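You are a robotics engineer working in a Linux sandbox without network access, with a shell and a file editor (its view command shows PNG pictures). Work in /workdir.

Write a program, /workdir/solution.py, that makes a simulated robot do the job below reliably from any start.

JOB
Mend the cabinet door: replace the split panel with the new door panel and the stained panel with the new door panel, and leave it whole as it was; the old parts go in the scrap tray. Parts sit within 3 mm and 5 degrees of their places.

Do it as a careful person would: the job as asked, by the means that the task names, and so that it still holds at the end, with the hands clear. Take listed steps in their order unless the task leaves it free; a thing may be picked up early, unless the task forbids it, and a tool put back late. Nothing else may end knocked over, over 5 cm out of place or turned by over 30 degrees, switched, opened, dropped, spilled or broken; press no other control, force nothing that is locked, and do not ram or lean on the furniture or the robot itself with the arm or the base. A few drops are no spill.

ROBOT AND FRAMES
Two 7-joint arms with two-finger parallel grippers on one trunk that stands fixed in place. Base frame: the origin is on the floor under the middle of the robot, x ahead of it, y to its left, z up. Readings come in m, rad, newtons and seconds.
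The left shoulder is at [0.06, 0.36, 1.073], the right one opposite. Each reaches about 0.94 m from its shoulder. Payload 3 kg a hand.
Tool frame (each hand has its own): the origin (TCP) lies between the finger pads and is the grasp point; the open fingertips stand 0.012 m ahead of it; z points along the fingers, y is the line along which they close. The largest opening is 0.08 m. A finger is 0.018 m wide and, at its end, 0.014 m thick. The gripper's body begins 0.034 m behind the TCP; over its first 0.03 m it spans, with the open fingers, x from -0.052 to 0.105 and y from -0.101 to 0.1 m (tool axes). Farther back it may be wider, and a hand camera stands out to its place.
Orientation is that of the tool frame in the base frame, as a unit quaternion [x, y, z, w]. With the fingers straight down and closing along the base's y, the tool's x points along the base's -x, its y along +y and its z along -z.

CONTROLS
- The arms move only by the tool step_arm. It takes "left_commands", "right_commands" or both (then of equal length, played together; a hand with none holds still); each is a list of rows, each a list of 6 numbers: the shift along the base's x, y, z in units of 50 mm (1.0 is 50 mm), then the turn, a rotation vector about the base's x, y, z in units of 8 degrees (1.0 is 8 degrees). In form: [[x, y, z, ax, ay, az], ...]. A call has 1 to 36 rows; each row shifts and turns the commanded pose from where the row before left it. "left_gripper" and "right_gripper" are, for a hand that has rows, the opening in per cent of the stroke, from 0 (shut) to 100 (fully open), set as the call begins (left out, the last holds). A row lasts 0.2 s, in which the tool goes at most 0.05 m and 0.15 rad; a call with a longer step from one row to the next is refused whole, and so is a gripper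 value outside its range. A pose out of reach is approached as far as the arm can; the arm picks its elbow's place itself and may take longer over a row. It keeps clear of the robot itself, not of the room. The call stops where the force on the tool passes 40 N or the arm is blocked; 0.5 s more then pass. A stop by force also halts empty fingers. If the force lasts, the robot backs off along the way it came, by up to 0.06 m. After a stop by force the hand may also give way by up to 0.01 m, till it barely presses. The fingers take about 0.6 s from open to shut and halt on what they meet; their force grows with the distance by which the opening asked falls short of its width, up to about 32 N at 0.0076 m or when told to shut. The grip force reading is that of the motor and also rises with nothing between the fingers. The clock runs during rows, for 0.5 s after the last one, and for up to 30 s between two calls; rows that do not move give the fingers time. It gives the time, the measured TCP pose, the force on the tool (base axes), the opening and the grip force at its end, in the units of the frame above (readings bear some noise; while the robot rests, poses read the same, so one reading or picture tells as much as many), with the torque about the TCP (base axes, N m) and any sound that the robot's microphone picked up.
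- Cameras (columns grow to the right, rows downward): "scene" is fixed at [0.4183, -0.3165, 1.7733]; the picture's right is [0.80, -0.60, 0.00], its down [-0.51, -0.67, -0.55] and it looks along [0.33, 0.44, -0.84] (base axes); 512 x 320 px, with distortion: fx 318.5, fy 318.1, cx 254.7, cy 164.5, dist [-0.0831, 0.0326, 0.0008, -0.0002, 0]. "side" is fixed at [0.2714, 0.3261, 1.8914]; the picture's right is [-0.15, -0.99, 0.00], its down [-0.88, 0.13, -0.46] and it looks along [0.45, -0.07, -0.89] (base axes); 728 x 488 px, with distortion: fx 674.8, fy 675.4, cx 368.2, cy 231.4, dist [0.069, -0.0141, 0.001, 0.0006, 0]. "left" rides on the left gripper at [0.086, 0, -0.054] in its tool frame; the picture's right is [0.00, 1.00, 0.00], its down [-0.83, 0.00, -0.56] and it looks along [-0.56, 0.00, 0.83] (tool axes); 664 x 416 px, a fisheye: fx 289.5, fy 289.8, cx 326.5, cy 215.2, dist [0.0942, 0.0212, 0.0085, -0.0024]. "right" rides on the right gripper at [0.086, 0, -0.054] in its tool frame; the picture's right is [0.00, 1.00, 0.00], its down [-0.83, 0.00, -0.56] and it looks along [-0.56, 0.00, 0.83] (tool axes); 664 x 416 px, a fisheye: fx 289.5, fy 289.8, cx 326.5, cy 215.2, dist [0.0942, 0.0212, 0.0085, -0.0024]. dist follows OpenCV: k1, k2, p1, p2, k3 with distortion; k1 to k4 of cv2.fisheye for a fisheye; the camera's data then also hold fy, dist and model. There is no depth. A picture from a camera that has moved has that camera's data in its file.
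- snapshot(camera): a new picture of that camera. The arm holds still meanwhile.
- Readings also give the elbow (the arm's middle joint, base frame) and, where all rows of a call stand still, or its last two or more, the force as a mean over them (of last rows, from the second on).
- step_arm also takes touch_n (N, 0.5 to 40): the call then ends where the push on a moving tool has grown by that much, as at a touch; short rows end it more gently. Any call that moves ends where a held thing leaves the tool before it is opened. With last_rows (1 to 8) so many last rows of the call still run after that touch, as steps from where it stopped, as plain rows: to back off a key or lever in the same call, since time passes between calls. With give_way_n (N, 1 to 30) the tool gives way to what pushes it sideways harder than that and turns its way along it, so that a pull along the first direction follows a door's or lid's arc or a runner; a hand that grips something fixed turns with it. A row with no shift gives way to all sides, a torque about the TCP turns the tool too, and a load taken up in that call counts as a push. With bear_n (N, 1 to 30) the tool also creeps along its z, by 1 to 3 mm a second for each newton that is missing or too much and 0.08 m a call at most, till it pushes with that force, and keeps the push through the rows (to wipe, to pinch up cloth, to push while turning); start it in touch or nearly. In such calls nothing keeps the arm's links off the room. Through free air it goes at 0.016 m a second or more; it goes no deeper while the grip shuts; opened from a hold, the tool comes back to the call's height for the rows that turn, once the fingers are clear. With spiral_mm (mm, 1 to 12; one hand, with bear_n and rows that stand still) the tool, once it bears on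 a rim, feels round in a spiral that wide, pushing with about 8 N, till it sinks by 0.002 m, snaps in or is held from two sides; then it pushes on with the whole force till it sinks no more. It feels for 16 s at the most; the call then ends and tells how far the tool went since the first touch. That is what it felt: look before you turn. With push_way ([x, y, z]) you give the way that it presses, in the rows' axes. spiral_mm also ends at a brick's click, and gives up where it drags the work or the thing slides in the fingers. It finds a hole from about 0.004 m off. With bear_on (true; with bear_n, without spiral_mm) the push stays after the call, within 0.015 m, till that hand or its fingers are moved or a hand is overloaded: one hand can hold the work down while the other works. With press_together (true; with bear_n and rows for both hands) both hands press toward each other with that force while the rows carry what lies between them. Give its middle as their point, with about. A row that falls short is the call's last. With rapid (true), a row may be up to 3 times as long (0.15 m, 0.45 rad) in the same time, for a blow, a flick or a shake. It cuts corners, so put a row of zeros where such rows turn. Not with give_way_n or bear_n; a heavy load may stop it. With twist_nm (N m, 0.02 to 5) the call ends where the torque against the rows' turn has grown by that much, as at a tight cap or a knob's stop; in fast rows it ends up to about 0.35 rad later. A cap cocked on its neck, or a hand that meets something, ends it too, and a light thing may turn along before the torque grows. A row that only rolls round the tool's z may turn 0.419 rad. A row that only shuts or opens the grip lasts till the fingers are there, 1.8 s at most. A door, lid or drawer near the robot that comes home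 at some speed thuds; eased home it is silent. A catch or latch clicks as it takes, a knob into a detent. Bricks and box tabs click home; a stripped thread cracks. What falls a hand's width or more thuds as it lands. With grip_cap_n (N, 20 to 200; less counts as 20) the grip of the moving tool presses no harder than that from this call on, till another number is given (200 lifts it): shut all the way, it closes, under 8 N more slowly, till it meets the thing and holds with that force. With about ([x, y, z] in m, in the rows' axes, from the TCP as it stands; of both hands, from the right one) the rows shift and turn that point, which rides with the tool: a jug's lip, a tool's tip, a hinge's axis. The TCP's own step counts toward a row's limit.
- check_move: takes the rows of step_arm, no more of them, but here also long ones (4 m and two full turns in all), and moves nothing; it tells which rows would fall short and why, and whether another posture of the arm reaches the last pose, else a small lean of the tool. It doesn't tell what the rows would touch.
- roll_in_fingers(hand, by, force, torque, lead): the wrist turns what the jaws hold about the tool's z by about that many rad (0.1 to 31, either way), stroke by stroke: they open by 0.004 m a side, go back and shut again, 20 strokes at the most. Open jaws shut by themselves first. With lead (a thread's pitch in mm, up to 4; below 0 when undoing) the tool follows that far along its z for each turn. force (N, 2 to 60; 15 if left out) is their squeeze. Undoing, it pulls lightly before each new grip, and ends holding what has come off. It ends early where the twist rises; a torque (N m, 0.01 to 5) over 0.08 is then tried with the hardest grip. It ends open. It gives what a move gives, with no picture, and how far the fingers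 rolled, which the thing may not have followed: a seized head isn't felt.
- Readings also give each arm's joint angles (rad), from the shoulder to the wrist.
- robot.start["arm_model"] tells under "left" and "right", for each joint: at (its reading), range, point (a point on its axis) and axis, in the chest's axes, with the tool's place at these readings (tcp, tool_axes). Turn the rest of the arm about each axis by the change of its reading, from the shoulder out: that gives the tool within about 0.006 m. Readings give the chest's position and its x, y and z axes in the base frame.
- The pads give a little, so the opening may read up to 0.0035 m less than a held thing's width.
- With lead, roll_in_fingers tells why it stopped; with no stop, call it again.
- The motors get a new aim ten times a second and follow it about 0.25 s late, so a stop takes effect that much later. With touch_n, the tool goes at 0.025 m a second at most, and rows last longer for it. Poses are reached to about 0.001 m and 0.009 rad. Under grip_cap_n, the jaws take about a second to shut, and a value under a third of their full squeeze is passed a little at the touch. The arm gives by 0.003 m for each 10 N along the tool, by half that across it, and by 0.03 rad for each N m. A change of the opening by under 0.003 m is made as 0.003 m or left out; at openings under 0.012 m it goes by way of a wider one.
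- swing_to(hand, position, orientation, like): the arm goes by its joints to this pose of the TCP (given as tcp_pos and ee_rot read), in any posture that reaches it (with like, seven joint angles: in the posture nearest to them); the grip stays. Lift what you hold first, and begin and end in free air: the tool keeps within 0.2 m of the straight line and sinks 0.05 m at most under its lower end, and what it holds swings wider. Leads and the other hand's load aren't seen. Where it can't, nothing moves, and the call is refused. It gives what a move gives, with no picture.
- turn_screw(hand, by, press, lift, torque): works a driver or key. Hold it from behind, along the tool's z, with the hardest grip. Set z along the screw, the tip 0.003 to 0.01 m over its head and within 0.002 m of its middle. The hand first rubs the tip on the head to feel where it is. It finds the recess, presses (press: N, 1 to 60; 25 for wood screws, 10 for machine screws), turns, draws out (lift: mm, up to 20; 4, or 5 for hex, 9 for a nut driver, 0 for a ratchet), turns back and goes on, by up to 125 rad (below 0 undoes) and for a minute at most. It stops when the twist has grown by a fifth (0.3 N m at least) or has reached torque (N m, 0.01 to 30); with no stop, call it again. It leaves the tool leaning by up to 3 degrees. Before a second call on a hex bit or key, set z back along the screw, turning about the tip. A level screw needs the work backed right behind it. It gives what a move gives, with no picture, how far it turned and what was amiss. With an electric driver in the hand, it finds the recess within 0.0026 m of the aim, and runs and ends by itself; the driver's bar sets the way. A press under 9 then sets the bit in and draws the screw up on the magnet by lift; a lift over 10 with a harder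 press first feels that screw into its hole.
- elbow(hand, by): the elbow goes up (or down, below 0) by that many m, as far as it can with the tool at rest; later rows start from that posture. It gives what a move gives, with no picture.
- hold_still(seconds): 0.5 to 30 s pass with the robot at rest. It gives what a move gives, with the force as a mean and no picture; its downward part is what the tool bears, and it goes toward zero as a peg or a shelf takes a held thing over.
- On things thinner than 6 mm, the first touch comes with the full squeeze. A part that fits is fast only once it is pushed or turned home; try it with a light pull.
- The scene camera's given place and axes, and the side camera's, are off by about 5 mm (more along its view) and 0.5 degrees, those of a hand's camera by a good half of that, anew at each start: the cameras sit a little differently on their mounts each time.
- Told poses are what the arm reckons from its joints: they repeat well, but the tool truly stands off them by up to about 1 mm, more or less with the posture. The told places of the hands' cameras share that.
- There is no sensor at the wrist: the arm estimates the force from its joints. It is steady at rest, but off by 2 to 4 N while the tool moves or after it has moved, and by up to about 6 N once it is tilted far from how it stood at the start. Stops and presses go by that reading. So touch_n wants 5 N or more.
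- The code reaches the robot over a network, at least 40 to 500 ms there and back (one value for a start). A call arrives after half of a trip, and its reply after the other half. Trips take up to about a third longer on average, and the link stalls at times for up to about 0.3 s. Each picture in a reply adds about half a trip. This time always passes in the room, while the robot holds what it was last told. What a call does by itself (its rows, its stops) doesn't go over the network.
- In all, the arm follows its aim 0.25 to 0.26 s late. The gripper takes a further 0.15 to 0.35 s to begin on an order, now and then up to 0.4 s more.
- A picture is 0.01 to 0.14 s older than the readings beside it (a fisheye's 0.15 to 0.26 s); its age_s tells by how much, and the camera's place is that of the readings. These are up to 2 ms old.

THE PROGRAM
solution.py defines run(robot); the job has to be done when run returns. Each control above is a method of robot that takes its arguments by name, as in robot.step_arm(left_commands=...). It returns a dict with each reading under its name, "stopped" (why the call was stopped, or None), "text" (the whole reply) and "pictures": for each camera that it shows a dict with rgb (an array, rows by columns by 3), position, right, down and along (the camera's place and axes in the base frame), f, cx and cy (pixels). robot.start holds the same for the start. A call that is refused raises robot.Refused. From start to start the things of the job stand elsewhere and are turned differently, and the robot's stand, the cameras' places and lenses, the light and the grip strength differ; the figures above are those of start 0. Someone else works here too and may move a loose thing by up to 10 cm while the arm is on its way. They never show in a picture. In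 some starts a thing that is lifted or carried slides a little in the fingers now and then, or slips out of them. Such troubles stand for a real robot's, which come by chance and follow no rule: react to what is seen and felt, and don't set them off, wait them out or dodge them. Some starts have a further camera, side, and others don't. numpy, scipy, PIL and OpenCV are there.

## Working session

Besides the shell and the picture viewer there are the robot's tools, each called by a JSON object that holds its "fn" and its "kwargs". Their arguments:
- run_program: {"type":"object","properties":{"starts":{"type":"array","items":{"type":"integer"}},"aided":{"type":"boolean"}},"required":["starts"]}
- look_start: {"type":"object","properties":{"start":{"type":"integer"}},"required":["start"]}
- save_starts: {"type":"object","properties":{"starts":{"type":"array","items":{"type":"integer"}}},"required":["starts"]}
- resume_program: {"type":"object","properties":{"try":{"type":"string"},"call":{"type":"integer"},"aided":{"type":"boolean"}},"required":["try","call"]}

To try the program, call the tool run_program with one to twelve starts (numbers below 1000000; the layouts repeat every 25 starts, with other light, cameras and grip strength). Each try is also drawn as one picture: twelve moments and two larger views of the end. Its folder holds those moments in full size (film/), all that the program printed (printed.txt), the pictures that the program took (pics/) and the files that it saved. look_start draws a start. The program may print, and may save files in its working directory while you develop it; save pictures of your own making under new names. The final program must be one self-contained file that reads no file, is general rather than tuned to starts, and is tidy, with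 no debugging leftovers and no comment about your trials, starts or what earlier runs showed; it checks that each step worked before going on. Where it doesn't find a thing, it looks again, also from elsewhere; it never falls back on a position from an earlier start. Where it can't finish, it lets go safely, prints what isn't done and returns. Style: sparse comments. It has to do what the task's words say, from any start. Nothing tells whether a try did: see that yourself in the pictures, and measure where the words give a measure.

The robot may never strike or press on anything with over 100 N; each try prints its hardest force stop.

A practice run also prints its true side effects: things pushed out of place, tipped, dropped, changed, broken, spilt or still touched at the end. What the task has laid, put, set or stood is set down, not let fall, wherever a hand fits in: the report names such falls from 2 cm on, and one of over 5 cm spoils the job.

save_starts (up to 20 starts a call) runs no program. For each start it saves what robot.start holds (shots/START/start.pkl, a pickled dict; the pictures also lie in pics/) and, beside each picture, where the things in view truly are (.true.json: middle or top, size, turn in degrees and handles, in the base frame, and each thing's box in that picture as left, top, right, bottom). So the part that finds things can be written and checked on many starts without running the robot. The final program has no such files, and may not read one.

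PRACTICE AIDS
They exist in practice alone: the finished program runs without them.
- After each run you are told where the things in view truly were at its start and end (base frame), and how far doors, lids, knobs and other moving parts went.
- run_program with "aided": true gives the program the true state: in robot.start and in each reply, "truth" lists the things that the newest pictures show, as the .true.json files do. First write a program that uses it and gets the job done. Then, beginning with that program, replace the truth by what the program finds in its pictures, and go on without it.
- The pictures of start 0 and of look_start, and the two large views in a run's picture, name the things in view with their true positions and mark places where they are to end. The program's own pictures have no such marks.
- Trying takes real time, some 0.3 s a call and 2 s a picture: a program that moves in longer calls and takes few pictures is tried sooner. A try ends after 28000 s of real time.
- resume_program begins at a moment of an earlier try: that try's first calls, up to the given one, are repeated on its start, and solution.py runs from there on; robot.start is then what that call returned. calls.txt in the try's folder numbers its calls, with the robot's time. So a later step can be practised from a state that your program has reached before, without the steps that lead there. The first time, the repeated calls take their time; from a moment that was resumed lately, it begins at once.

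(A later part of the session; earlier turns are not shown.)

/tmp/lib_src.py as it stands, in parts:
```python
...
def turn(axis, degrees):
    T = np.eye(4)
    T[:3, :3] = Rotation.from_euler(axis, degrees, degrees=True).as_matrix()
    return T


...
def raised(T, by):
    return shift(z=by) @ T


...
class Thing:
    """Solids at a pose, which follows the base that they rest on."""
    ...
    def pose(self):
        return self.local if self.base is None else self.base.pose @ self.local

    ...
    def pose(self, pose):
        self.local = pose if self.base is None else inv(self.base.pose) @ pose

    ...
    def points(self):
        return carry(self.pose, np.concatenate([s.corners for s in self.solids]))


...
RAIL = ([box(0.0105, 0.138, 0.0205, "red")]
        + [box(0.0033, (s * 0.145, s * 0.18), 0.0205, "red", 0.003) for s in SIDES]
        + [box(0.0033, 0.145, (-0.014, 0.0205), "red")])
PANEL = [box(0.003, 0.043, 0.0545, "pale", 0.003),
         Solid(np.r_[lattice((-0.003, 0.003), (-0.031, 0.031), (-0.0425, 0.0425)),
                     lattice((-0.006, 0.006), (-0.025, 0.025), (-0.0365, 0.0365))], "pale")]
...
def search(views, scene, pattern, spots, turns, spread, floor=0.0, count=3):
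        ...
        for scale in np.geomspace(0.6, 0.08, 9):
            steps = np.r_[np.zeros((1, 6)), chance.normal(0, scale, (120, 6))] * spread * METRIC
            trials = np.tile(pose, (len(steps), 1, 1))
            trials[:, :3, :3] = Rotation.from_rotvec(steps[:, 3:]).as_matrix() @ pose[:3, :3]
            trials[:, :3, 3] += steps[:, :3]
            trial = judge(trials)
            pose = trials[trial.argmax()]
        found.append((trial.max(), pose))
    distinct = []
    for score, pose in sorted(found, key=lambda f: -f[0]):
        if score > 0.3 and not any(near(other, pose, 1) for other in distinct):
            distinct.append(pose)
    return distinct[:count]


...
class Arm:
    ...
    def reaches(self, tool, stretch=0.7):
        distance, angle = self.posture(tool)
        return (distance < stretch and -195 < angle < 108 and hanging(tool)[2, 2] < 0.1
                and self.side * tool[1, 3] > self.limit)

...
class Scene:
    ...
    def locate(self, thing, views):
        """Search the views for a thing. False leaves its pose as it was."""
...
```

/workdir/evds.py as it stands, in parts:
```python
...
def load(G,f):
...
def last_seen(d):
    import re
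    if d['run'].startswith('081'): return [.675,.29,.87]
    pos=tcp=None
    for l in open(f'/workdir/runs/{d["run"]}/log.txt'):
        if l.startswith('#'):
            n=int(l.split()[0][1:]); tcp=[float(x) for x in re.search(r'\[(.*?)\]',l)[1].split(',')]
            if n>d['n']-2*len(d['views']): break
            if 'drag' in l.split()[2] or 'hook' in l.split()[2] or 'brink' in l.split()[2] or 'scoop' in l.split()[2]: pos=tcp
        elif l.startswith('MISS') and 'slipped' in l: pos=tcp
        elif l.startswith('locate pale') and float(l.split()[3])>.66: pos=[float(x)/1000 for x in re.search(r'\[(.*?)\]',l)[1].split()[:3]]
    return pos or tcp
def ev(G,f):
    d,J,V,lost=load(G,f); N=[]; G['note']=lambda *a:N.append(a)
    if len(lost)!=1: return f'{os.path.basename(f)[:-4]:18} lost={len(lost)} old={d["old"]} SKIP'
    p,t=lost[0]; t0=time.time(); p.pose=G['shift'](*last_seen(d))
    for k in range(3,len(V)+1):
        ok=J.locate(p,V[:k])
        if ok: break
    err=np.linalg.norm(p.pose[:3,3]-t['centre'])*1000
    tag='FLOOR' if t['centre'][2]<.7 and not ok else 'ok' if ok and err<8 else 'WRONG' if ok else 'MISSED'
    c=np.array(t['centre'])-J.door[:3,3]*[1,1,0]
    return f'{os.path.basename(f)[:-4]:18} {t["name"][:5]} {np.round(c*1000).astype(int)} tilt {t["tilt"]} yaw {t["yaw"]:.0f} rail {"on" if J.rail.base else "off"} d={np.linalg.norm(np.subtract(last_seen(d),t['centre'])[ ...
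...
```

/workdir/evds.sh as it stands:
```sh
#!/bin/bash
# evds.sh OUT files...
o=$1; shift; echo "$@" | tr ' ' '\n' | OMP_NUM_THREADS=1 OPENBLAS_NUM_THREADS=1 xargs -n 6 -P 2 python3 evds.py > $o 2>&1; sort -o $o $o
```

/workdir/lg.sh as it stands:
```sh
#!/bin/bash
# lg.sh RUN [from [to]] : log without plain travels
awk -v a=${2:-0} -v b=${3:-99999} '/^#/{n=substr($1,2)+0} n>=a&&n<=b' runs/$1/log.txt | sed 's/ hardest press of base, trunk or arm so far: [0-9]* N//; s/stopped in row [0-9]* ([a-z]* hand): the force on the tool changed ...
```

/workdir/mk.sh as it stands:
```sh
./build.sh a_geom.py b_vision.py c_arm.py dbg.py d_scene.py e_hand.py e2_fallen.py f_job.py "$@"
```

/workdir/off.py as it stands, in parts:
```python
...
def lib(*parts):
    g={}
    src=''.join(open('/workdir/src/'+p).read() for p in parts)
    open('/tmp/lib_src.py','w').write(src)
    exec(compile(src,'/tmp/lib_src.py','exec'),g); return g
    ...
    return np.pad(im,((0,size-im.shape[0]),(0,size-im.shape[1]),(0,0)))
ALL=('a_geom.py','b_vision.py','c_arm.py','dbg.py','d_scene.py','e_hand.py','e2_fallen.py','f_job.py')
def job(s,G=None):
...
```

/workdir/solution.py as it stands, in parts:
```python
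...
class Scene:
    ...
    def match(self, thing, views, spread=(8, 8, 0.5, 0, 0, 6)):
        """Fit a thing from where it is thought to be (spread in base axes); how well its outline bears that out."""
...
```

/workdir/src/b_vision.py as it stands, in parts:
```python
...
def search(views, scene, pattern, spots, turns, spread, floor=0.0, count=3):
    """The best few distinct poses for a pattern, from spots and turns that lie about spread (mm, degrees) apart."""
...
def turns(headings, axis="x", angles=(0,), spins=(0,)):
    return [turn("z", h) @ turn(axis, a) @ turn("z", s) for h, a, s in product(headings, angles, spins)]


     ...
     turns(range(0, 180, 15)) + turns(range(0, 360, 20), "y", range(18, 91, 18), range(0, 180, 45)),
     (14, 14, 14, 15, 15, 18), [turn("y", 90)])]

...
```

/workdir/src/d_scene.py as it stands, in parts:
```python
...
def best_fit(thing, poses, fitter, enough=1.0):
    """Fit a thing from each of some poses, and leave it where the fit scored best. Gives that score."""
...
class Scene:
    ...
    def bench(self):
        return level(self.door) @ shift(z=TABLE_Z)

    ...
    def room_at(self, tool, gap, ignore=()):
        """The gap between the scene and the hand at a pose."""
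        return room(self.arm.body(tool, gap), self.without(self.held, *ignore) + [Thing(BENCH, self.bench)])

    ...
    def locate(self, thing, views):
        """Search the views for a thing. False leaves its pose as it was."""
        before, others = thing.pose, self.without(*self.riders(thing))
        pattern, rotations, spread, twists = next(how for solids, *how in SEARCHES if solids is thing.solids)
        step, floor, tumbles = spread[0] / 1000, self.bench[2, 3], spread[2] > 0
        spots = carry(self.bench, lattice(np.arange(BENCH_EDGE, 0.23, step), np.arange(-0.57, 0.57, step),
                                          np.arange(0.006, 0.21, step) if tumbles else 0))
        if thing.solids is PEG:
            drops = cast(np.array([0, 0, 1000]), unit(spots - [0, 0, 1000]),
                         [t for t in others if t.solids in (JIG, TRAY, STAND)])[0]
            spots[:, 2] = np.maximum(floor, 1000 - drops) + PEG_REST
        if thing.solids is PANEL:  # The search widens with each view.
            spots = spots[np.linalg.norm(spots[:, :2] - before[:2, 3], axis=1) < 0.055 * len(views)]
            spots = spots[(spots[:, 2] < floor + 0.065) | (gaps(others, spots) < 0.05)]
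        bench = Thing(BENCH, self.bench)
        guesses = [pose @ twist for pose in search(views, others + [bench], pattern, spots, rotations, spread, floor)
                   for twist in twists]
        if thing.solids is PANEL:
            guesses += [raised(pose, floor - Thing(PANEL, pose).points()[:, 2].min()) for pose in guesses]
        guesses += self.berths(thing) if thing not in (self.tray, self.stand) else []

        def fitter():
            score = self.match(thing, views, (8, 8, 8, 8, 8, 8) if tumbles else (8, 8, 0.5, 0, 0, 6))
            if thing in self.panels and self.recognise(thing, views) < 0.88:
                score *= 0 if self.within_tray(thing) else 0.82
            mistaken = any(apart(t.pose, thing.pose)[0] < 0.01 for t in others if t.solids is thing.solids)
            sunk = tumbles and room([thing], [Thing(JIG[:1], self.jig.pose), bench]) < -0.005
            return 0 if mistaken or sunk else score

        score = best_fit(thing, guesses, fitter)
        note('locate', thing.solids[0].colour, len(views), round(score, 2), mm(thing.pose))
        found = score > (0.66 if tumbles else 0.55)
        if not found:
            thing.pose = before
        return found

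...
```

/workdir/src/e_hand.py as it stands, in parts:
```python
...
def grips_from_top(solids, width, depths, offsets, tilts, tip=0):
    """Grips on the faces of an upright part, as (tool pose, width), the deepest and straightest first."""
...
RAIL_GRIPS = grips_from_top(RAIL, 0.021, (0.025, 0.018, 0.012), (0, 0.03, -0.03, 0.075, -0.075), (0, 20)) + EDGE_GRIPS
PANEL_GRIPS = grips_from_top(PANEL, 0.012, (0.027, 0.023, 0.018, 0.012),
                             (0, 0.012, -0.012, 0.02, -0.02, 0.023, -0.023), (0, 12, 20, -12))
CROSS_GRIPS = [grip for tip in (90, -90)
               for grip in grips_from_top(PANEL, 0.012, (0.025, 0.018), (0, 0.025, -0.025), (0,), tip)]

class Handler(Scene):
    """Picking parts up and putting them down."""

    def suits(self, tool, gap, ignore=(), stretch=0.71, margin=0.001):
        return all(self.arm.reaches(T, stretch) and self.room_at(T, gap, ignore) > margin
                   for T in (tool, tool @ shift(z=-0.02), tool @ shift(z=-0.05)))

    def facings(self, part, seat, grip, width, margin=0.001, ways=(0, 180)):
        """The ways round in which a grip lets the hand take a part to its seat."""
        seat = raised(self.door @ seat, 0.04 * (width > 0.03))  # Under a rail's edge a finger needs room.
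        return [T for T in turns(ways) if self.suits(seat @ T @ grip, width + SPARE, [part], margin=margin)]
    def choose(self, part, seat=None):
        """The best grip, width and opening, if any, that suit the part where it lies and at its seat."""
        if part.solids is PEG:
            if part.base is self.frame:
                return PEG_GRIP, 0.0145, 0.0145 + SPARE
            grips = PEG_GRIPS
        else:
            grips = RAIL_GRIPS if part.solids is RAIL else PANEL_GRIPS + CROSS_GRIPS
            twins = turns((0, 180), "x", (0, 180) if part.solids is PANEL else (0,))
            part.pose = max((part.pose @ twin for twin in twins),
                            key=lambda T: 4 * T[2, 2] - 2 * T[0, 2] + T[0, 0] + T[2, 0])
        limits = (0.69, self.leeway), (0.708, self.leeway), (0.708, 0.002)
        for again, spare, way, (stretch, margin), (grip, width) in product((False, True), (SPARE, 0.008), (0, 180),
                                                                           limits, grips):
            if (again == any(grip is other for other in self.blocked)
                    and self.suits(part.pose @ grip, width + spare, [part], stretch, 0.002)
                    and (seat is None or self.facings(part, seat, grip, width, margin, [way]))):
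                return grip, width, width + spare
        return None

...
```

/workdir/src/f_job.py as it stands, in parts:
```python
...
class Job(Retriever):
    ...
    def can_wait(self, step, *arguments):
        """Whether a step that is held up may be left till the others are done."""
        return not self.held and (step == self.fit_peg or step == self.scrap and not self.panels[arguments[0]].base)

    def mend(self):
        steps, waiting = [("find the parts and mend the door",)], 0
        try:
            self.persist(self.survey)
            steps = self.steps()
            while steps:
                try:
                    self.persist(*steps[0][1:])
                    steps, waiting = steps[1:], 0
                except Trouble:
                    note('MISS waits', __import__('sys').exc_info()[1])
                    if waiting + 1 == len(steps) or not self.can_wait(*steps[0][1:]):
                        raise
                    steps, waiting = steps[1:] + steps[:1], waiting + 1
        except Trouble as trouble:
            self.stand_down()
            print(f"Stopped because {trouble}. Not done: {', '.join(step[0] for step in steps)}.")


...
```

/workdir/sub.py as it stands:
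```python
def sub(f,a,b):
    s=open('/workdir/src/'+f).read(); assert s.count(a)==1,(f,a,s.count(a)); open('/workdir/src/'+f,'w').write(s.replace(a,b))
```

```bash
cd /workdir && cat > /tmp/t.py <<'E'
import sys; sys.path.insert(0,'/workdir')
from evds import *
G=lib(*ALL)
src=open('/tmp/lib_src.py').read().replace("    distinct = []\n","    distinct = []; print(len(keep),[(round(s,2),(p[:3,3]*1000).round().astype(int).tolist(),p[:3,2].round(1).tolist()) for s,p in found])\n")
G={}; exec(src,G)
for f in sys.argv[1:]:
    d,J,V,lost=load(G,f'ds/{f}.pkl'); G['note']=print; print(f,lost[0][1]['centre'],last_seen(d))
    for k in (3,4)[:len(V)-2]:
        t=time.time(); lost[0][0].pose=G['shift'](*last_seen(d)); J.locate(lost[0][0],V[:k])
E
python3 /tmp/t.py 053_start10_130 053_start10_237 076_start21_136 078_start5_152 080_start10_141 | sed 's/np.float64//g'
```

```text
053_start10_130 [0.609, 0.486, 0.749] [0.6032, 0.4926, 0.8191]
806 [((0.68), [605, 483, 763], [0.1, -0.1, 1.0]), ((0.67), [604, 485, 761], [0.3, 0.1, 0.9]), ((0.54), [568, 502, 779], [0.5, -0.8, 0.0]), ((0.73), [594, 473, 770], [-0.0, 0.8, 0.6]), ((0.53), [568, 504, 782], [-0.5, 0.9, -0.1]), ((0.71), [604, 461, 789], [0.0, 1.0, 0.3]), ((0.46), [640, 499, 789], [-0.6, -0.7, 0.3]), ((0.36), [664, 503, 858], [-0.1, -1.0, 0.2])]
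locate pale 3 0.19 [ 602.5  463.4  808.7 -110.4  127.8    4.8]
053_start10_237 [0.583, 0.6, 0.746] [0.5706, 0.5804, 0.8481]
768 [((0.8), [544, 603, 778], [0.8, 0.5, 0.4]), ((0.74), [588, 597, 788], [0.5, 0.7, 0.4]), ((0.74), [587, 597, 787], [0.5, 0.7, 0.4]), ((0.53), [613, 676, 908], [0.8, 0.3, 0.6]), ((0.81), [550, 591, 787], [0.9, 0.0, 0.5]), ((0.49), [622, 740, 888], [-0.2, 0.6, 0.8]), ((0.61), [606, 607, 745], [0.0, -0.0, 1.0]), ((0.73), [543, 586, 778], [0.9, -0.0, 0.5])]
locate pale 3 0.29 [717.5 349.1 837.5  -0.3   0.1   5.6]
076_start21_136 [0.613, 0.288, 0.777] [0.601, 0.2877, 0.9134]
806 [((0.73), [649, 287, 763], [0.2, -0.0, 1.0]), ((0.64), [634, 292, 791], [0.9, -0.1, 0.4]), ((0.62), [638, 291, 790], [-0.9, -0.4, 0.3]), ((0.47), [551, 195, 743], [0.1, 0.0, 1.0]), ((0.61), [659, 347, 821], [0.9, -0.2, 0.3]), ((0.34), [551, 376, 744], [-0.1, -0.0, 1.0]), ((0.53), [649, 278, 764], [-0.2, -0.2, 0.9]), ((0.47), [613, 297, 821], [0.4, 0.7, 0.5])]
locate pale 3 0.29 [722.8 285.5 835.1   4.1  -4.5   1.5]
806 [((0.75), [650, 291, 791], [1.0, 0.1, -0.1]), ((0.58), [650, 283, 761], [-0.2, -0.2, 0.9]), ((0.78), [755, 199, 790], [0.9, -0.0, 0.4]), ((0.69), [650, 288, 763], [0.1, -0.1, 1.0]), ((0.67), [752, 176, 788], [0.9, 0.0, 0.5]), ((0.39), [551, 213, 744], [-0.0, -0.0, 1.0]), ((0.56), [640, 292, 788], [-0.7, -0.6, 0.4]), ((0.21), [614, 500, 840], [-0.3, 0.5, 0.8])]
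locate pale 4 0.34 [755.5 193.2 777.4 -18.8 117.1 118.4]
078_start5_152 [0.71, 0.28, 0.921] [0.7114, 0.2897, 1.0583]
806 [((0.85), [697, 286, 930], [0.6, 0.3, 0.7]), ((0.78), [789, 163, 777], [-1.0, -0.3, -0.0]), ((0.78), [707, 275, 925], [0.6, 0.1, 0.8]), ((0.78), [777, 157, 786], [1.0, 0.2, 0.1]), ((0.7), [770, 175, 784], [0.5, 0.3, 0.8]), ((0.69), [731, 273, 884], [0.7, 0.3, 0.6]), ((0.81), [696, 280, 935], [0.6, 0.1, 0.8]), ((0.71), [764, 152, 795], [0.7, -0.1, 0.7])]
locate pale 3 0.4 [794.4 167.1 779.2  90.6   2.2  22.2]
080_start10_141 [0.638, 0.243, 0.794] [0.6384, 0.24, 0.9036]
806 [((0.77), [634, 246, 802], [1.0, -0.0, 0.0]), ((0.77), [635, 241, 800], [-1.0, -0.0, 0.0]), ((0.74), [635, 240, 793], [-1.0, 0.0, 0.0]), ((0.48), [683, 246, 770], [-0.1, 0.0, 1.0]), ((0.74), [639, 238, 791], [1.0, -0.0, -0.1]), ((0.59), [777, 112, 873], [0.5, -0.5, 0.7]), ((0.48), [748, 172, 810], [0.9, -0.0, 0.3]), ((0.54), [766, 107, 877], [0.4, -0.5, 0.7])]
locate pale 3 0.58 [ 638.6  244.   806.2   -1.3 -179.     1. ]
806 [((0.73), [766, 59, 868], [0.8, -0.1, 0.6]), ((0.78), [762, 54, 871], [0.8, -0.1, 0.6]), ((0.7), [637, 240, 784], [1.0, -0.1, -0.0]), ((0.68), [638, 241, 783], [-1.0, 0.0, -0.1]), ((0.63), [761, 90, 892], [0.7, -0.0, 0.7]), ((0.79), [772, 61, 876], [0.8, -0.1, 0.6]), ((0.57), [856, 129, 785], [0.5, -0.6, 0.6]), ((0.69), [639, 250, 803], [1.0, -0.1, -0.1])]
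locate pale 4 0.29 [752.8  57.  875.2 -45.   51.8 145.2]
```

```bash
cd /workdir && python3 - <<'E'
from sub import sub
sub('b_vision.py','''(14, 14, 14, 15, 15, 18), [turn("y", 90)])]''','''(14, 14, 14, 15, 15, 18), turns((0, 90), "y", [90]))]''')
sub('d_scene.py','''        guesses = [pose @ twist for pose in search(views, others + [bench], pattern, spots, rotations, spread, floor)
                   for twist in twists]
        if thing.solids is PANEL:
            guesses += [raised(pose, floor - Thing(PANEL, pose).points()[:, 2].min()) for pose in guesses]
''','''        likely = search(views, others + [bench], pattern, spots, rotations, spread, floor, 10 if panel else 3)
        guesses = [pose @ twist for pose, twist in product(likely, twists)]
        if panel:
            guesses += [raised(pose, floor - Thing(PANEL, pose).points()[:, 2].min()) for pose in guesses]
''')
sub('d_scene.py','''        if thing.solids is PANEL:  # The search widens with each view.''','''        if panel:  # The search widens with each view.''')
sub('d_scene.py','''        step, floor, tumbles = spread[0] / 1000, self.bench[2, 3], spread[2] > 0
''','''        step, floor, tumbles, panel = spread[0] / 1000, self.bench[2, 3], spread[2] > 0, thing.solids is PANEL
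''')
sub('d_scene.py','''        score = best_fit(thing, guesses, fitter)
''','''        score = best_fit(thing, guesses, fitter, 0.93 if panel else 1)
''')
s=open('evds.py').read()
s=s.replace("""else 'WRONG' if ok else 'MISSED'""","""else 'WRONG' if ok else 'FAR' if np.linalg.norm(np.subtract(last_seen(d),t['centre'])[:2])>.055*k-.015 else 'MISSED'""")
open('evds.py','w').write(s)
E
./evds.sh /tmp/ev2.txt ds/{053_start10_130,053_start10_237,076_start21_136,078_start5_152,080_start10_141,080_start4_94,081_start141_0,080_start2_86,069_start0_94,059_start18_87,076_start20_161,078_start0_161}.pkl; cat /tmp/ev2.txt
```

```text
053_start10_130    split [-101  246  749] tilt 172 yaw -177 rail off d=0.01 k=3 s=0.93 err=1 10s ok
053_start10_237    split [-127  360  746] tilt 180 yaw -70 rail off d=0.02 k=3 s=0.42 err=0 13s MISSED
059_start18_87     split [ -92 -245  783] tilt 90 yaw -9 rail off d=0.03 k=3 s=0.93 err=2 9s ok
069_start0_94      split [ -86 -228  760] tilt 25 yaw 165 rail off d=0.04 k=3 s=0.91 err=2 11s ok
076_start20_161    stain [ -91 -108  769] tilt 142 yaw 180 rail off d=0.14 k=3 s=0.9 err=2 11s ok
076_start21_136    stain [-98  -1 777] tilt 139 yaw -90 rail off d=0.01 k=6 s=0.82 err=2 75s ok
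078_start0_161     door  [ 43 232 804] tilt 67 yaw -72 rail off d=0.08 k=3 s=0.91 err=1 10s ok
078_start5_152     door  [  0 -10 921] tilt 90 yaw -90 rail off d=0.01 k=3 s=0.8 err=2 14s ok
080_start10_141    stain [-72   3 794] tilt 90 yaw -90 rail off d=0.00 k=4 s=0.88 err=2 29s ok
080_start2_86      split [-88  42 777] tilt 156 yaw -87 rail off d=0.04 k=4 s=0.95 err=2 25s ok
080_start4_94      split [-70 -82 783] tilt 90 yaw 0 rail off d=0.09 k=3 s=0.89 err=2 11s ok
081_start141_0     stain [-23   3 806] tilt 80 yaw -90 rail off d=0.01 k=4 s=0.75 err=3 32s ok
```

```bash
cd /workdir; python3 - <<'E'
from sub import sub
sub('e_hand.py','''

class Handler(Scene):''','''RIM_GRIPS = grips_from_top(PANEL, 0.006, (0.001, -0.002), (0, 0.01, -0.01, 0.02, -0.02), (0,))


class Handler(Scene):''')
sub('e_hand.py','''            grips = RAIL_GRIPS if part.solids is RAIL else PANEL_GRIPS + CROSS_GRIPS
''','''            fallen = part in self.panels and part.base is None
            grips = RAIL_GRIPS if part.solids is RAIL else PANEL_GRIPS + CROSS_GRIPS + RIM_GRIPS * fallen
''')
E
sed -n 36,44p src/e_hand.py
cat > /tmp/t.py <<'E'
import sys; sys.path.insert(0,'/workdir')
from evds import *
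G=lib(*ALL); d,J,V,lost=load(G,'ds/081_start141_0.pkl'); G['note']=print
p=lost[0][0]; p.pose=pickle.load(open('/tmp/p141.pkl','rb')); J.things.append(p)
t=time.time(); c=J.choose(p); print(c and (G['mm'](c[0]@G['inv'](G['ALONG'])),c[1:]),time.time()-t)
for g,w in G['RIM_GRIPS']:
    T=p.pose@g; print(G['mm'](g@G['inv'](G['ALONG'])),[round(1000*J.room_at(T@G['shift'](z=-z),0.014,[p]),1) for z in (0,.02,.05)],J.arm.reaches(T))
E
python3 /tmp/t.py
```

```text
PEG_GRIPS = [peg_grip(yaw, tilt) for tilt in (0, -30, 30, -45, 45)
             for yaw in (0, 180, 90, -90, 30, -30, 150, -150, 50, -50, 130, -130)]
EDGE_GRIPS = [(turn("z", 180) @ shift(-0.0055, offset) @ turn("z", 15) @ turn("y", -90) @ ALONG, 0.041)
              for offset in (0, -0.015, 0.015)]
RAIL_GRIPS = grips_from_top(RAIL, 0.021, (0.025, 0.018, 0.012), (0, 0.03, -0.03, 0.075, -0.075), (0, 20)) + EDGE_GRIPS
PANEL_GRIPS = grips_from_top(PANEL, 0.012, (0.027, 0.023, 0.018, 0.012),
                             (0, 0.012, -0.012, 0.02, -0.02, 0.023, -0.023), (0, 12, 20, -12))
CROSS_GRIPS = [grip for tip in (90, -90)
               for grip in grips_from_top(PANEL, 0.012, (0.025, 0.018), (0, 0.025, -0.025), (0,), tip)]
(array([ 0. ,  0. , 53.5,  0. ,  0. ,  0. ]), (0.006, 0.027999999999999997)) 0.9043548107147217
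[ 0.   0.  53.5  0.   0.   0. ] [np.float64(2.6), np.float64(14.4), np.float64(23.8)] True
[  0.    0.   53.5   0.    0.  180. ] [np.float64(2.5), np.float64(14.4), np.float64(23.4)] True
[ 0.  10.  53.5  0.   0.   0. ] [np.float64(-2.5), np.float64(11.7), np.float64(14.9)] True
[  0.  -10.   53.5   0.    0.    0. ] [np.float64(1.9), np.float64(11.9), np.float64(20.3)] True
[ 0.   0.  56.5  0.   0.   0. ] [np.float64(5.6), np.float64(14.5), np.float64(24.3)] True
[ -0.  -10.   53.5   0.    0.  180. ] [np.float64(2.5), np.float64(11.9), np.float64(20.8)] True
[  0.   10.   53.5   0.    0.  180. ] [np.float64(-2.5), np.float64(11.5), np.float64(13.9)] True
[ 0.  20.  53.5  0.   0.   0. ] [np.float64(-5.5), np.float64(3.2), np.float64(4.9)] True
[  0.  -20.   53.5   0.    0.    0. ] [np.float64(-2.9), np.float64(8.4), np.float64(10.4)] True
[  0.    0.   56.5   0.    0.  180. ] [np.float64(5.0), np.float64(14.5), np.float64(23.8)] True
[ 0.  10.  56.5  0.   0.   0. ] [np.float64(0.1), np.float64(12.2), np.float64(14.9)] True
[  0.  -10.   56.5   0.    0.    0. ] [np.float64(3.9), np.float64(13.3), np.float64(20.3)] True
[ -0.  -20.   53.5   0.    0.  180. ] [np.float64(-2.9), np.float64(8.7), np.float64(11.4)] True
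[  0.   20.   53.5   0.    0.  180. ] [np.float64(-5.5), np.float64(2.6), np.float64(3.9)] True
[ -0.  -10.   56.5   0.    0.  180. ] [np.float64(3.9), np.float64(13.3), np.float64(21.2)] True
[  0.   10.   56.5   0.    0.  180. ] [np.float64(0.1), np.float64(11.9), np.float64(13.9)] True
[ 0.  20.  56.5  0.   0.   0. ] [np.float64(-4.1), np.float64(3.2), np.float64(5.1)] True
[  0.  -20.   56.5   0.    0.    0. ] [np.float64(0.1), np.float64(8.8), np.float64(10.4)] True
[ -0.  -20.   56.5   0.    0.  180. ] [np.float64(0.1), np.float64(9.2), np.float64(11.4)] True
[  0.   20.   56.5   0.    0.  180. ] [np.float64(-4.1), np.float64(3.0), np.float64(5.1)] True
```

```bash
cd /workdir && python3 - <<'E'
from sub import sub
sub('f_job.py','''                    if waiting + 1 == len(steps) or not self.can_wait(*steps[0][1:]):
                        raise
                    steps, waiting = steps[1:] + steps[:1], waiting + 1''','''                    if waiting + 2 >= len(steps) or not self.can_wait(*steps[0][1:]):
                        raise
                    steps, waiting = steps[1:-1] + [steps[0], steps[-1]], waiting + 1''')
E
cat > exp141.py <<'E'
import subprocess,json; from evds import *; from PIL import Image
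G=lib(*ALL); d,J,V,lost=load(G,'ds/081_start141_0.pkl'); G['note']=print; sh,turn=G['shift'],G['turn']
def pic(n,h):
    p=json.load(open(f'runs/081_start141/pics/{n:03d}_{h}.json')); p['rgb']=np.array(Image.open(f'runs/081_start141/pics/{n:03d}_{h}.png').convert('RGB')); return p
G2,J2=job(141,G); G['note']=print; J2.frame.pose=d['door']; v=G['View'](pic(17,'right'),J2.eye.mount,.08,G['hand_things'](G['View'](pic(16,'left'),J2.arm.mount,.08,[]).tool,.08))
print(G['share'](G['fit']([(v,t) for t in [J2.frame,J2.rail]+v.hands[:2]],{J2.eye.mount:G['MOUNT_SPREAD']},J2.things,(16,12,8,5,3,2))))
for t in (J.rail,*J.pegs,J.tray): print(J.match(t,V[:2]),G['mm'](t.pose))
S=J.stand.pose
A=[(J.door,None),(J.rail.pose,None),*[(p.pose,None) for p in J.pegs],(G['inv'](J.tray.pose)@J.panels[0].pose,7),(sh(.675,.29,.87),None),(G['PANEL_SEATS'][2],0),(J.tray.pose,None),(S,None),(G['PANEL_SEATS'][0],0),(G['STAND_SEATS'][1],8)]
STATE=dict(things=[(a.tolist(),b) for a,b in A],known=[i!=5 for i in range(11)],gap=.012,door=J.door.tolist(),held=None,mounts=[V[0].mount.pose.tolist(),J2.eye.mount.pose.tolist()],blemishes=[np.round(b,3).tolist() for b in d['blem']])
open('ex/state141.py','w').write('\nSTATE = %r\n'%STATE+'''
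def run(robot):
    J = Job(robot)
    A=[J.frame,J.rail,*J.pegs,*J.panels,J.tray,J.stand,*J.spares]
    get=lambda i: None if i is None else J.arm if i=='arm' else A[i]
    for t,(l,b) in zip(A,STATE['things']): t.local,t.base=np.array(l),get(b)
    J.door=np.array(STATE['door']); J.things=[J.things[1]]+[t for t,k in zip(A,STATE['known']) if k]
    for a,m in zip((J.arm,J.eye),STATE['mounts']): a.mount.pose=np.array(m)
    J.blemishes={p:np.array(b,np.float32) for p,b in zip(J.panels,STATE['blemishes'])}
    J.survey=lambda a:None; J.find_damage=lambda a:(0,1); steps=J.steps
    def rest():
        s=steps(); s[6]=(s[6][0],s[6][1],J.spares[1],1); return s[5:]
    J.steps=rest
    J.mend()
''')
E
python3 exp141.py && ./mk.sh && cat ex/state141.py >> solution.py && python3 -m py_compile solution.py; sed -n 112,120p runs/081_start141/calls.txt
```

```text
0.7142857142857143
0.8804780876494024 [585.1 305.5 761.    0.    0.    0.3]
0.8506493506493507 [626.9 406.4 746.9   0.    0.    0.7]
0.7878787878787878 [611.4  69.3 746.9   0.    0.   -2. ]
0.889487870619946 [724.4 -92.8 738.8   0.    0.   23.9]
112 267.6 s snapshot
113 267.8 s snapshot
114 271.2 s step_arm
115 274.0 s step_arm
116 275.2 s step_arm
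117 279.4 s step_arm
118 279.4 s snapshot
119 286.2 s step_arm
120 286.3 s snapshot
```

{"fn": "resume_program", "kwargs": {"try": "081_start141", "call": 117}}

```text
start 141: the program ran to its end; ended at 1361 s after 247 calls; force stops 0; side effects: door stained was dropped, not set down; picture: runs/082_start141/film.png
truly, at the start (base frame, m): door rail middle [0.71, 0.29, 0.911], turned -90.0 degrees; door panel middle [0.607, 0.59, 0.802], turned -92.0 degrees; door panel middle [0.667, 0.588, 0.802], turned -92.0 degrees; door panel middle [0.71, 0.189, 0.841], turned -90.0 degrees; walnut peg middle [0.7, 0.449, 0.911], turned -90.0 degrees; walnut peg middle [0.7, 0.131, 0.911], turned -90.0 degrees; split panel middle [0.71, 0.391, 0.841], turned -90.0 degrees; stained panel middle [0.71, 0.29, 0.841], turned -90.0 degrees; scrap tray inside top [0.725, -0.094, 0.746], turned -66.0 degrees; scrap tray middle [0.725, -0.094, 0.757], turned -66.0 degrees; panelled door frame middle [0.71, 0.29, 0.842], turned -90.0 degrees
truly, at the end (base frame, m): door rail middle [0.709, 0.289, 0.911], turned -90.0 degrees; door panel middle [0.709, 0.39, 0.841], turned -90.0 degrees; door panel middle [0.71, 0.289, 0.841], turned -90.0 degrees; door panel middle [0.71, 0.188, 0.841], turned -90.0 degrees; walnut peg middle [0.7, 0.448, 0.911], turned -90.0 degrees; walnut peg middle [0.7, 0.13, 0.911], turned -90.0 degrees; split panel middle [0.724, -0.042, 0.752], turned 111.0 degrees; stained panel middle [0.741, -0.058, 0.769], turned 43.0 degrees; scrap tray inside top [0.724, -0.093, 0.746], turned -66.0 degrees; scrap tray middle [0.724, -0.093, 0.757], turned -66.0 degrees; panelled door frame middle [0.71, 0.289, 0.842], turned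 -90.0 degrees
Stopped because a part is nowhere to be seen. Not done: scrap the stained panel, check the door.
```

```bash
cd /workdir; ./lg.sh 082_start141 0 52
```

```text
locate tray not in it
locate pale 3 0.78 [685.5 293. 802.9 0.1 10.8 0.2]
match pale 0.47 0.7 0.4
locate pale 3 0.43 [678. 293.4 796.4 0.9 22.5 0.4]
locate pale 4 0.72 [ 685.4 292.9 802.7 0.5 -169.1 -0. ]
match pale 0.44 1.1 180.0
locate pale 3 0.49 [681.5 292.4 795.3 -0.3 26.4 0. ]
locate pale 4 0.73 [685.6 293.1 802.8 0.1 10.8 0.2]
match pale 0.54 0.3 0.2
locate pale 3 0.51 [677.9 294.4 798.4 2.2 22.6 0.7]
locate pale 4 0.72 [ 685.4 293.2 803.4 -16.6 0.1 -179. ]
match pale 0.55 0.8 179.2
locate pale 3 0.45 [708. 293.8 759.5 0.3 79.3 0.3]
locate pale 4 0.74 [ 685.5 293.1 802.4 0.2 -169.1 -0.2]
MISS scrap a part does not stay where it was seen
match pale 0.56 1.2 0.6
```

View /workdir/runs/082_start141/film.png

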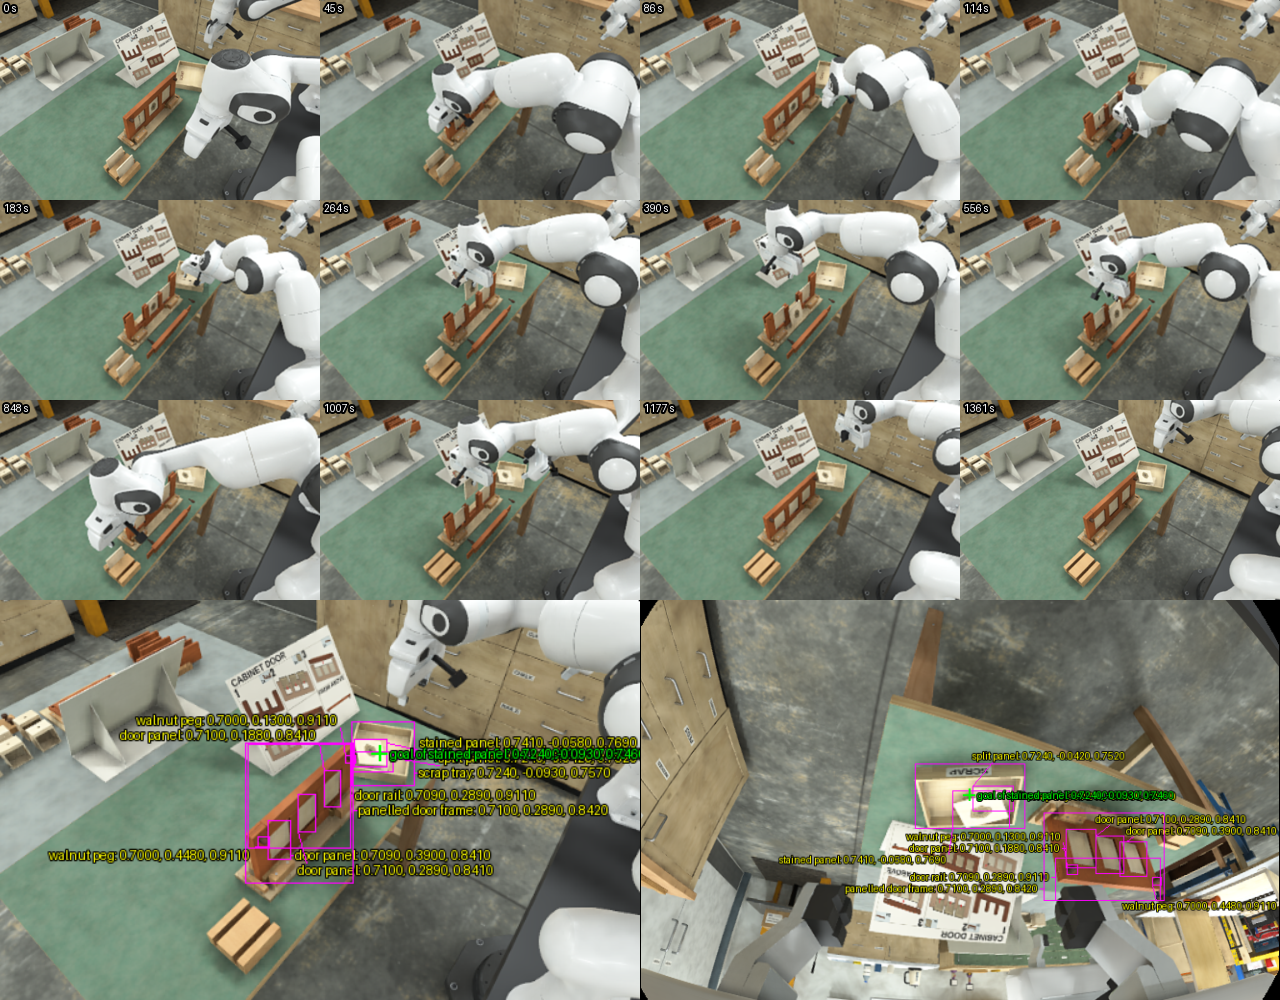

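```bash
cd /workdir && ls && wc -l src/*.py && cat clean.sh && cat mk.sh && ./lg.sh 082_start141 52 110 | cut -c1-220
```

```text
__pycache__
bak
brief.sh
build.sh
clean.sh
dr.sh
dr2.sh
ds
ds141.py
ds_base.txt
evds.py
evds.sh
events.py
ex
ex.sh
ex_lib.py
exp.py
exp141.py
fk.py
jl.py
kin.py
lg.sh
mk.sh
mkds.py
o.sh
off.py
pics
pics.py
pv.py
runs
shots
solution.py
src
start0
sub.py
sumlog.sh
tools.py
v
  246 src/a_geom.py
  327 src/b_vision.py
  150 src/c_arm.py
  347 src/d_scene.py
   30 src/dbg.py
  257 src/e2_fallen.py
  219 src/e_hand.py
  371 src/f_job.py
   15 src/t_survey.py
    3 src/z_cfg.py
   17 src/z_dev.py
   40 src/z_drop.py
 2022 total
#!/bin/bash
# final build: no dbg, no notes
cd /workdir/src; cat a_geom.py b_vision.py c_arm.py d_scene.py e_hand.py e2_fallen.py f_job.py | grep -v '^\s*note(' > ../solution.py; python3 -m py_compile ../solution.py; grep -n 'note(\|mm(' ../solution.py; wc -l ../solution.py
./build.sh a_geom.py b_vision.py c_arm.py dbg.py d_scene.py e_hand.py e2_fallen.py f_job.py "$@"
locate pale 3 0.46 [707.7 268.7 760.7 0.1 76. -0.3]
locate pale 4 0.75 [ 685.5 292.9 803.5 -17.1 0. -179. ]
match pale 0.54 1.7 179.8
locate pale 3 0.36 [738.7 261.8 792.7 -32. 105.9 102.8]
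locate pale 4 0.77 [ 685.2 293.1 802.9 -16.9 0.2 -179. ]
match pale 0.53 1.2 179.6
locate pale 3 0.38 [731.3 243.9 802. -56.5 -11.3 168.1]
locate pale 4 0.77 [ 685.4 292.9 802.6 0.2 -169.2 -0.1]
match pale 0.48 0.8 180.0
locate pale 3 0.46 [708. 294.1 759.4 -0.1 78.3 0. ]
locate pale 4 0.74 [ 685.4 292.9 802.6 -179.1 -0.4 17.1]
MISS scrap a part does not stay where it was seen
match pale 0.52 1.0 0.5
locate pale 3 0.45 [677.3 288. 799.5 169. -4.7 -33.2]
locate pale 4 0.72 [ 685.5 293. 802.2 -179. -0.4 17.4]
match pale 0.58 1.4 180.0
match pale 0.59 0.3 0.2
grip [ 0. 0. 53.5 0. 0. 0. ] 0.006 0.028
#104 758s travel<grasp<pick l [0.7032, 0.292, 0.8944] F [0.2, 0.6, 0.8] g 0.0276
#105 761s grasp<pick<pick l [0.6956, 0.2916, 0.8541] F [0.6, 0.0, 0.7] g 0.0276
#106 763s grip<grasp<pick l [0.6961, 0.2913, 0.8559] F [1.1, 0.6, 4.0] g 0.0081
#107 769s shove<pick<pick l [0.6954, 0.2919, 1.016] F [0.4, 0.0, -0.5] g 0.0081
match red 0.91 1.2 0.0
lane 0.012
#110 775s carry_low<scrap l [0.5929, 0.292, 0.8564] F [0.6, 0.2, 0.6] g 0.0081
```

```bash
cd /workdir && diff -u bak/v5c/e2_fallen.py src/e2_fallen.py | head -300; for f in a_geom b_vision c_arm d_scene e_hand f_job; do diff -u bak/v5c/$f.py src/$f.py; done | head -300
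```

```text
--- bak/v5c/b_vision.py	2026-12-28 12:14:54.472979266 +0000
+++ src/b_vision.py	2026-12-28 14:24:13.511885649 +0000
@@ -223,13 +223,18 @@
         return np.concatenate([agreement(views, limits, pattern, part)
                                for part in np.array_split(poses, len(poses) // 2000 + 1)]) - 20 * sunk
 
+    def judge(poses):
+        world = points @ poses[:, :3, :3].transpose(0, 2, 1) + poses[:, None, :3, 3]
+        return rate(pattern, poses) - (1.5 * np.mean(gaps(scene, world) < 0.001, 1) if scene else 0)
+
     points, colour, _ = pattern[0]
     poses = np.tile(np.eye(4), (len(spots), 1, 1))
     poses[:, :3, 3] = spots
     scores = rate([(points[np.argsort(np.linalg.norm(points[:, :2], axis=1))[:5]], colour, 1)], poses)
-    keep = np.argsort(-scores)[:np.clip(np.sum(scores > -0.6), 1, 120000 // len(turns))]
+    keep = np.argsort(-scores)[:np.clip(np.sum(scores > -0.6), 1, 300000 // len(turns))]
     poses = (poses[keep, None] @ np.array(turns)).reshape(-1, 4, 4)
-    scores = rate(pattern, poses)
+    poses = poses[np.argsort(-rate(pattern, poses))[:15000]]
+    scores = judge(poses)
 
     def near(poses, pose, scale):
         off = abs(poses - pose)
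@@ -240,12 +245,13 @@
     for _ in range(count + 5):
         pose = poses[scores.argmax()]
         scores[near(poses, pose, 1.5)] = -2
+        scores[np.linalg.norm(poses[:, :3, 3] - pose[:3, 3], axis=1) < 0.004 * spread[0]] -= 0.08
         for scale in np.geomspace(0.6, 0.08, 9):
             steps = np.r_[np.zeros((1, 6)), chance.normal(0, scale, (120, 6))] * spread * METRIC
             trials = np.tile(pose, (len(steps), 1, 1))
             trials[:, :3, :3] = Rotation.from_rotvec(steps[:, 3:]).as_matrix() @ pose[:3, :3]
             trials[:, :3, 3] += steps[:, :3]
-            trial = rate(pattern, trials)
+            trial = judge(trials)
             pose = trials[trial.argmax()]
         found.append((trial.max(), pose))
     distinct = []
@@ -295,7 +301,7 @@
      turns([0], "y", range(0, 360, 45))),
     (PANEL, PANEL_PATTERN,
      turns(range(0, 180, 15)) + turns(range(0, 360, 20), "y", range(18, 91, 18), range(0, 180, 45)),
-     (14, 14, 14, 15, 15, 18), [turn("y", 90)])]
+     (14, 14, 14, 15, 15, 18), turns((0, 90), "y", [90]))]
 
 
 MARKED = 0.03
--- bak/v5c/d_scene.py	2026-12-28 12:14:54.473036916 +0000
+++ src/d_scene.py	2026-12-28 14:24:13.512617750 +0000
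@@ -221,18 +221,21 @@
         """Search the views for a thing. False leaves its pose as it was."""
         before, others = thing.pose, self.without(*self.riders(thing))
         pattern, rotations, spread, twists = next(how for solids, *how in SEARCHES if solids is thing.solids)
-        step, floor, tumbles = spread[0] / 1000, self.bench[2, 3], spread[2] > 0
-        spots = lattice(np.arange(0.52, 0.94, step), np.arange(-0.25, 0.85, step),
-                        floor + (np.arange(0.006, 0.21, step) if tumbles else 0))
+        step, floor, tumbles, panel = spread[0] / 1000, self.bench[2, 3], spread[2] > 0, thing.solids is PANEL
+        spots = carry(self.bench, lattice(np.arange(BENCH_EDGE, 0.23, step), np.arange(-0.57, 0.57, step),
+                                          np.arange(0.006, 0.21, step) if tumbles else 0))
         if thing.solids is PEG:
             drops = cast(np.array([0, 0, 1000]), unit(spots - [0, 0, 1000]),
                          [t for t in others if t.solids in (JIG, TRAY, STAND)])[0]
             spots[:, 2] = np.maximum(floor, 1000 - drops) + PEG_REST
-        if thing.solids is PANEL:
+        if panel:  # The search widens with each view.
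+            spots = spots[np.linalg.norm(spots[:, :2] - before[:2, 3], axis=1) < 0.055 * len(views)]
             spots = spots[(spots[:, 2] < floor + 0.065) | (gaps(others, spots) < 0.05)]
         bench = Thing(BENCH, self.bench)
-        guesses = [pose @ twist for pose in search(views, others + [bench], pattern, spots, rotations, spread, floor)
-                   for twist in twists]
+        likely = search(views, others + [bench], pattern, spots, rotations, spread, floor, 10 if panel else 3)
+        guesses = [pose @ twist for pose, twist in product(likely, twists)]
+        if panel:
+            guesses += [raised(pose, floor - Thing(PANEL, pose).points()[:, 2].min()) for pose in guesses]
         guesses += self.berths(thing) if thing not in (self.tray, self.stand) else []
 
         def fitter():
@@ -240,9 +243,10 @@
             if thing in self.panels and self.recognise(thing, views) < 0.88:
                 score *= 0 if self.within_tray(thing) else 0.82
             mistaken = any(apart(t.pose, thing.pose)[0] < 0.01 for t in others if t.solids is thing.solids)
-            return 0 if mistaken or tumbles and room([thing], [self.jig, bench]) < -0.005 else score
+            sunk = tumbles and room([thing], [Thing(JIG[:1], self.jig.pose), bench]) < -0.005
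+            return 0 if mistaken or sunk else score
 
-        score = best_fit(thing, guesses, fitter)
+        score = best_fit(thing, guesses, fitter, 0.93 if panel else 1)
         note('locate', thing.solids[0].colour, len(views), round(score, 2), mm(thing.pose))
         found = score > (0.66 if tumbles else 0.55)
         if not found:
--- bak/v5c/e_hand.py	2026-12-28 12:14:54.473116676 +0000
+++ src/e_hand.py	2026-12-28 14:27:16.711398333 +0000
@@ -42,6 +42,7 @@
                              (0, 0.012, -0.012, 0.02, -0.02, 0.023, -0.023), (0, 12, 20, -12))
 CROSS_GRIPS = [grip for tip in (90, -90)
                for grip in grips_from_top(PANEL, 0.012, (0.025, 0.018), (0, 0.025, -0.025), (0,), tip)]
+RIM_GRIPS = grips_from_top(PANEL, 0.006, (0.001, -0.002), (0, 0.01, -0.01, 0.02, -0.02), (0,))
 
 
 class Handler(Scene):
@@ -63,7 +64,8 @@
                 return PEG_GRIP, 0.0145, 0.0145 + SPARE
             grips = PEG_GRIPS
         else:
-            grips = RAIL_GRIPS if part.solids is RAIL else PANEL_GRIPS + CROSS_GRIPS
+            fallen = part in self.panels and part.base is None
+            grips = RAIL_GRIPS if part.solids is RAIL else PANEL_GRIPS + CROSS_GRIPS + RIM_GRIPS * fallen
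             twins = turns((0, 180), "x", (0, 180) if part.solids is PANEL else (0,))
             part.pose = max((part.pose @ twin for twin in twins),
                             key=lambda T: 4 * T[2, 2] - 2 * T[0, 2] + T[0, 0] + T[2, 0])
--- bak/v5c/f_job.py	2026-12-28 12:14:54.473139916 +0000
+++ src/f_job.py	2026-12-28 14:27:42.568604278 +0000
@@ -359,9 +359,9 @@
                     steps, waiting = steps[1:], 0
                 except Trouble:
                     note('MISS waits', __import__('sys').exc_info()[1])
-                    if waiting + 1 == len(steps) or not self.can_wait(*steps[0][1:]):
+                    if waiting + 2 >= len(steps) or not self.can_wait(*steps[0][1:]):
                         raise
-                    steps, waiting = steps[1:] + steps[:1], waiting + 1
+                    steps, waiting = steps[1:-1] + [steps[0], steps[-1]], waiting + 1
         except Trouble as trouble:
             self.stand_down()
             print(f"Stopped because {trouble}. Not done: {', '.join(step[0] for step in steps)}.")
```

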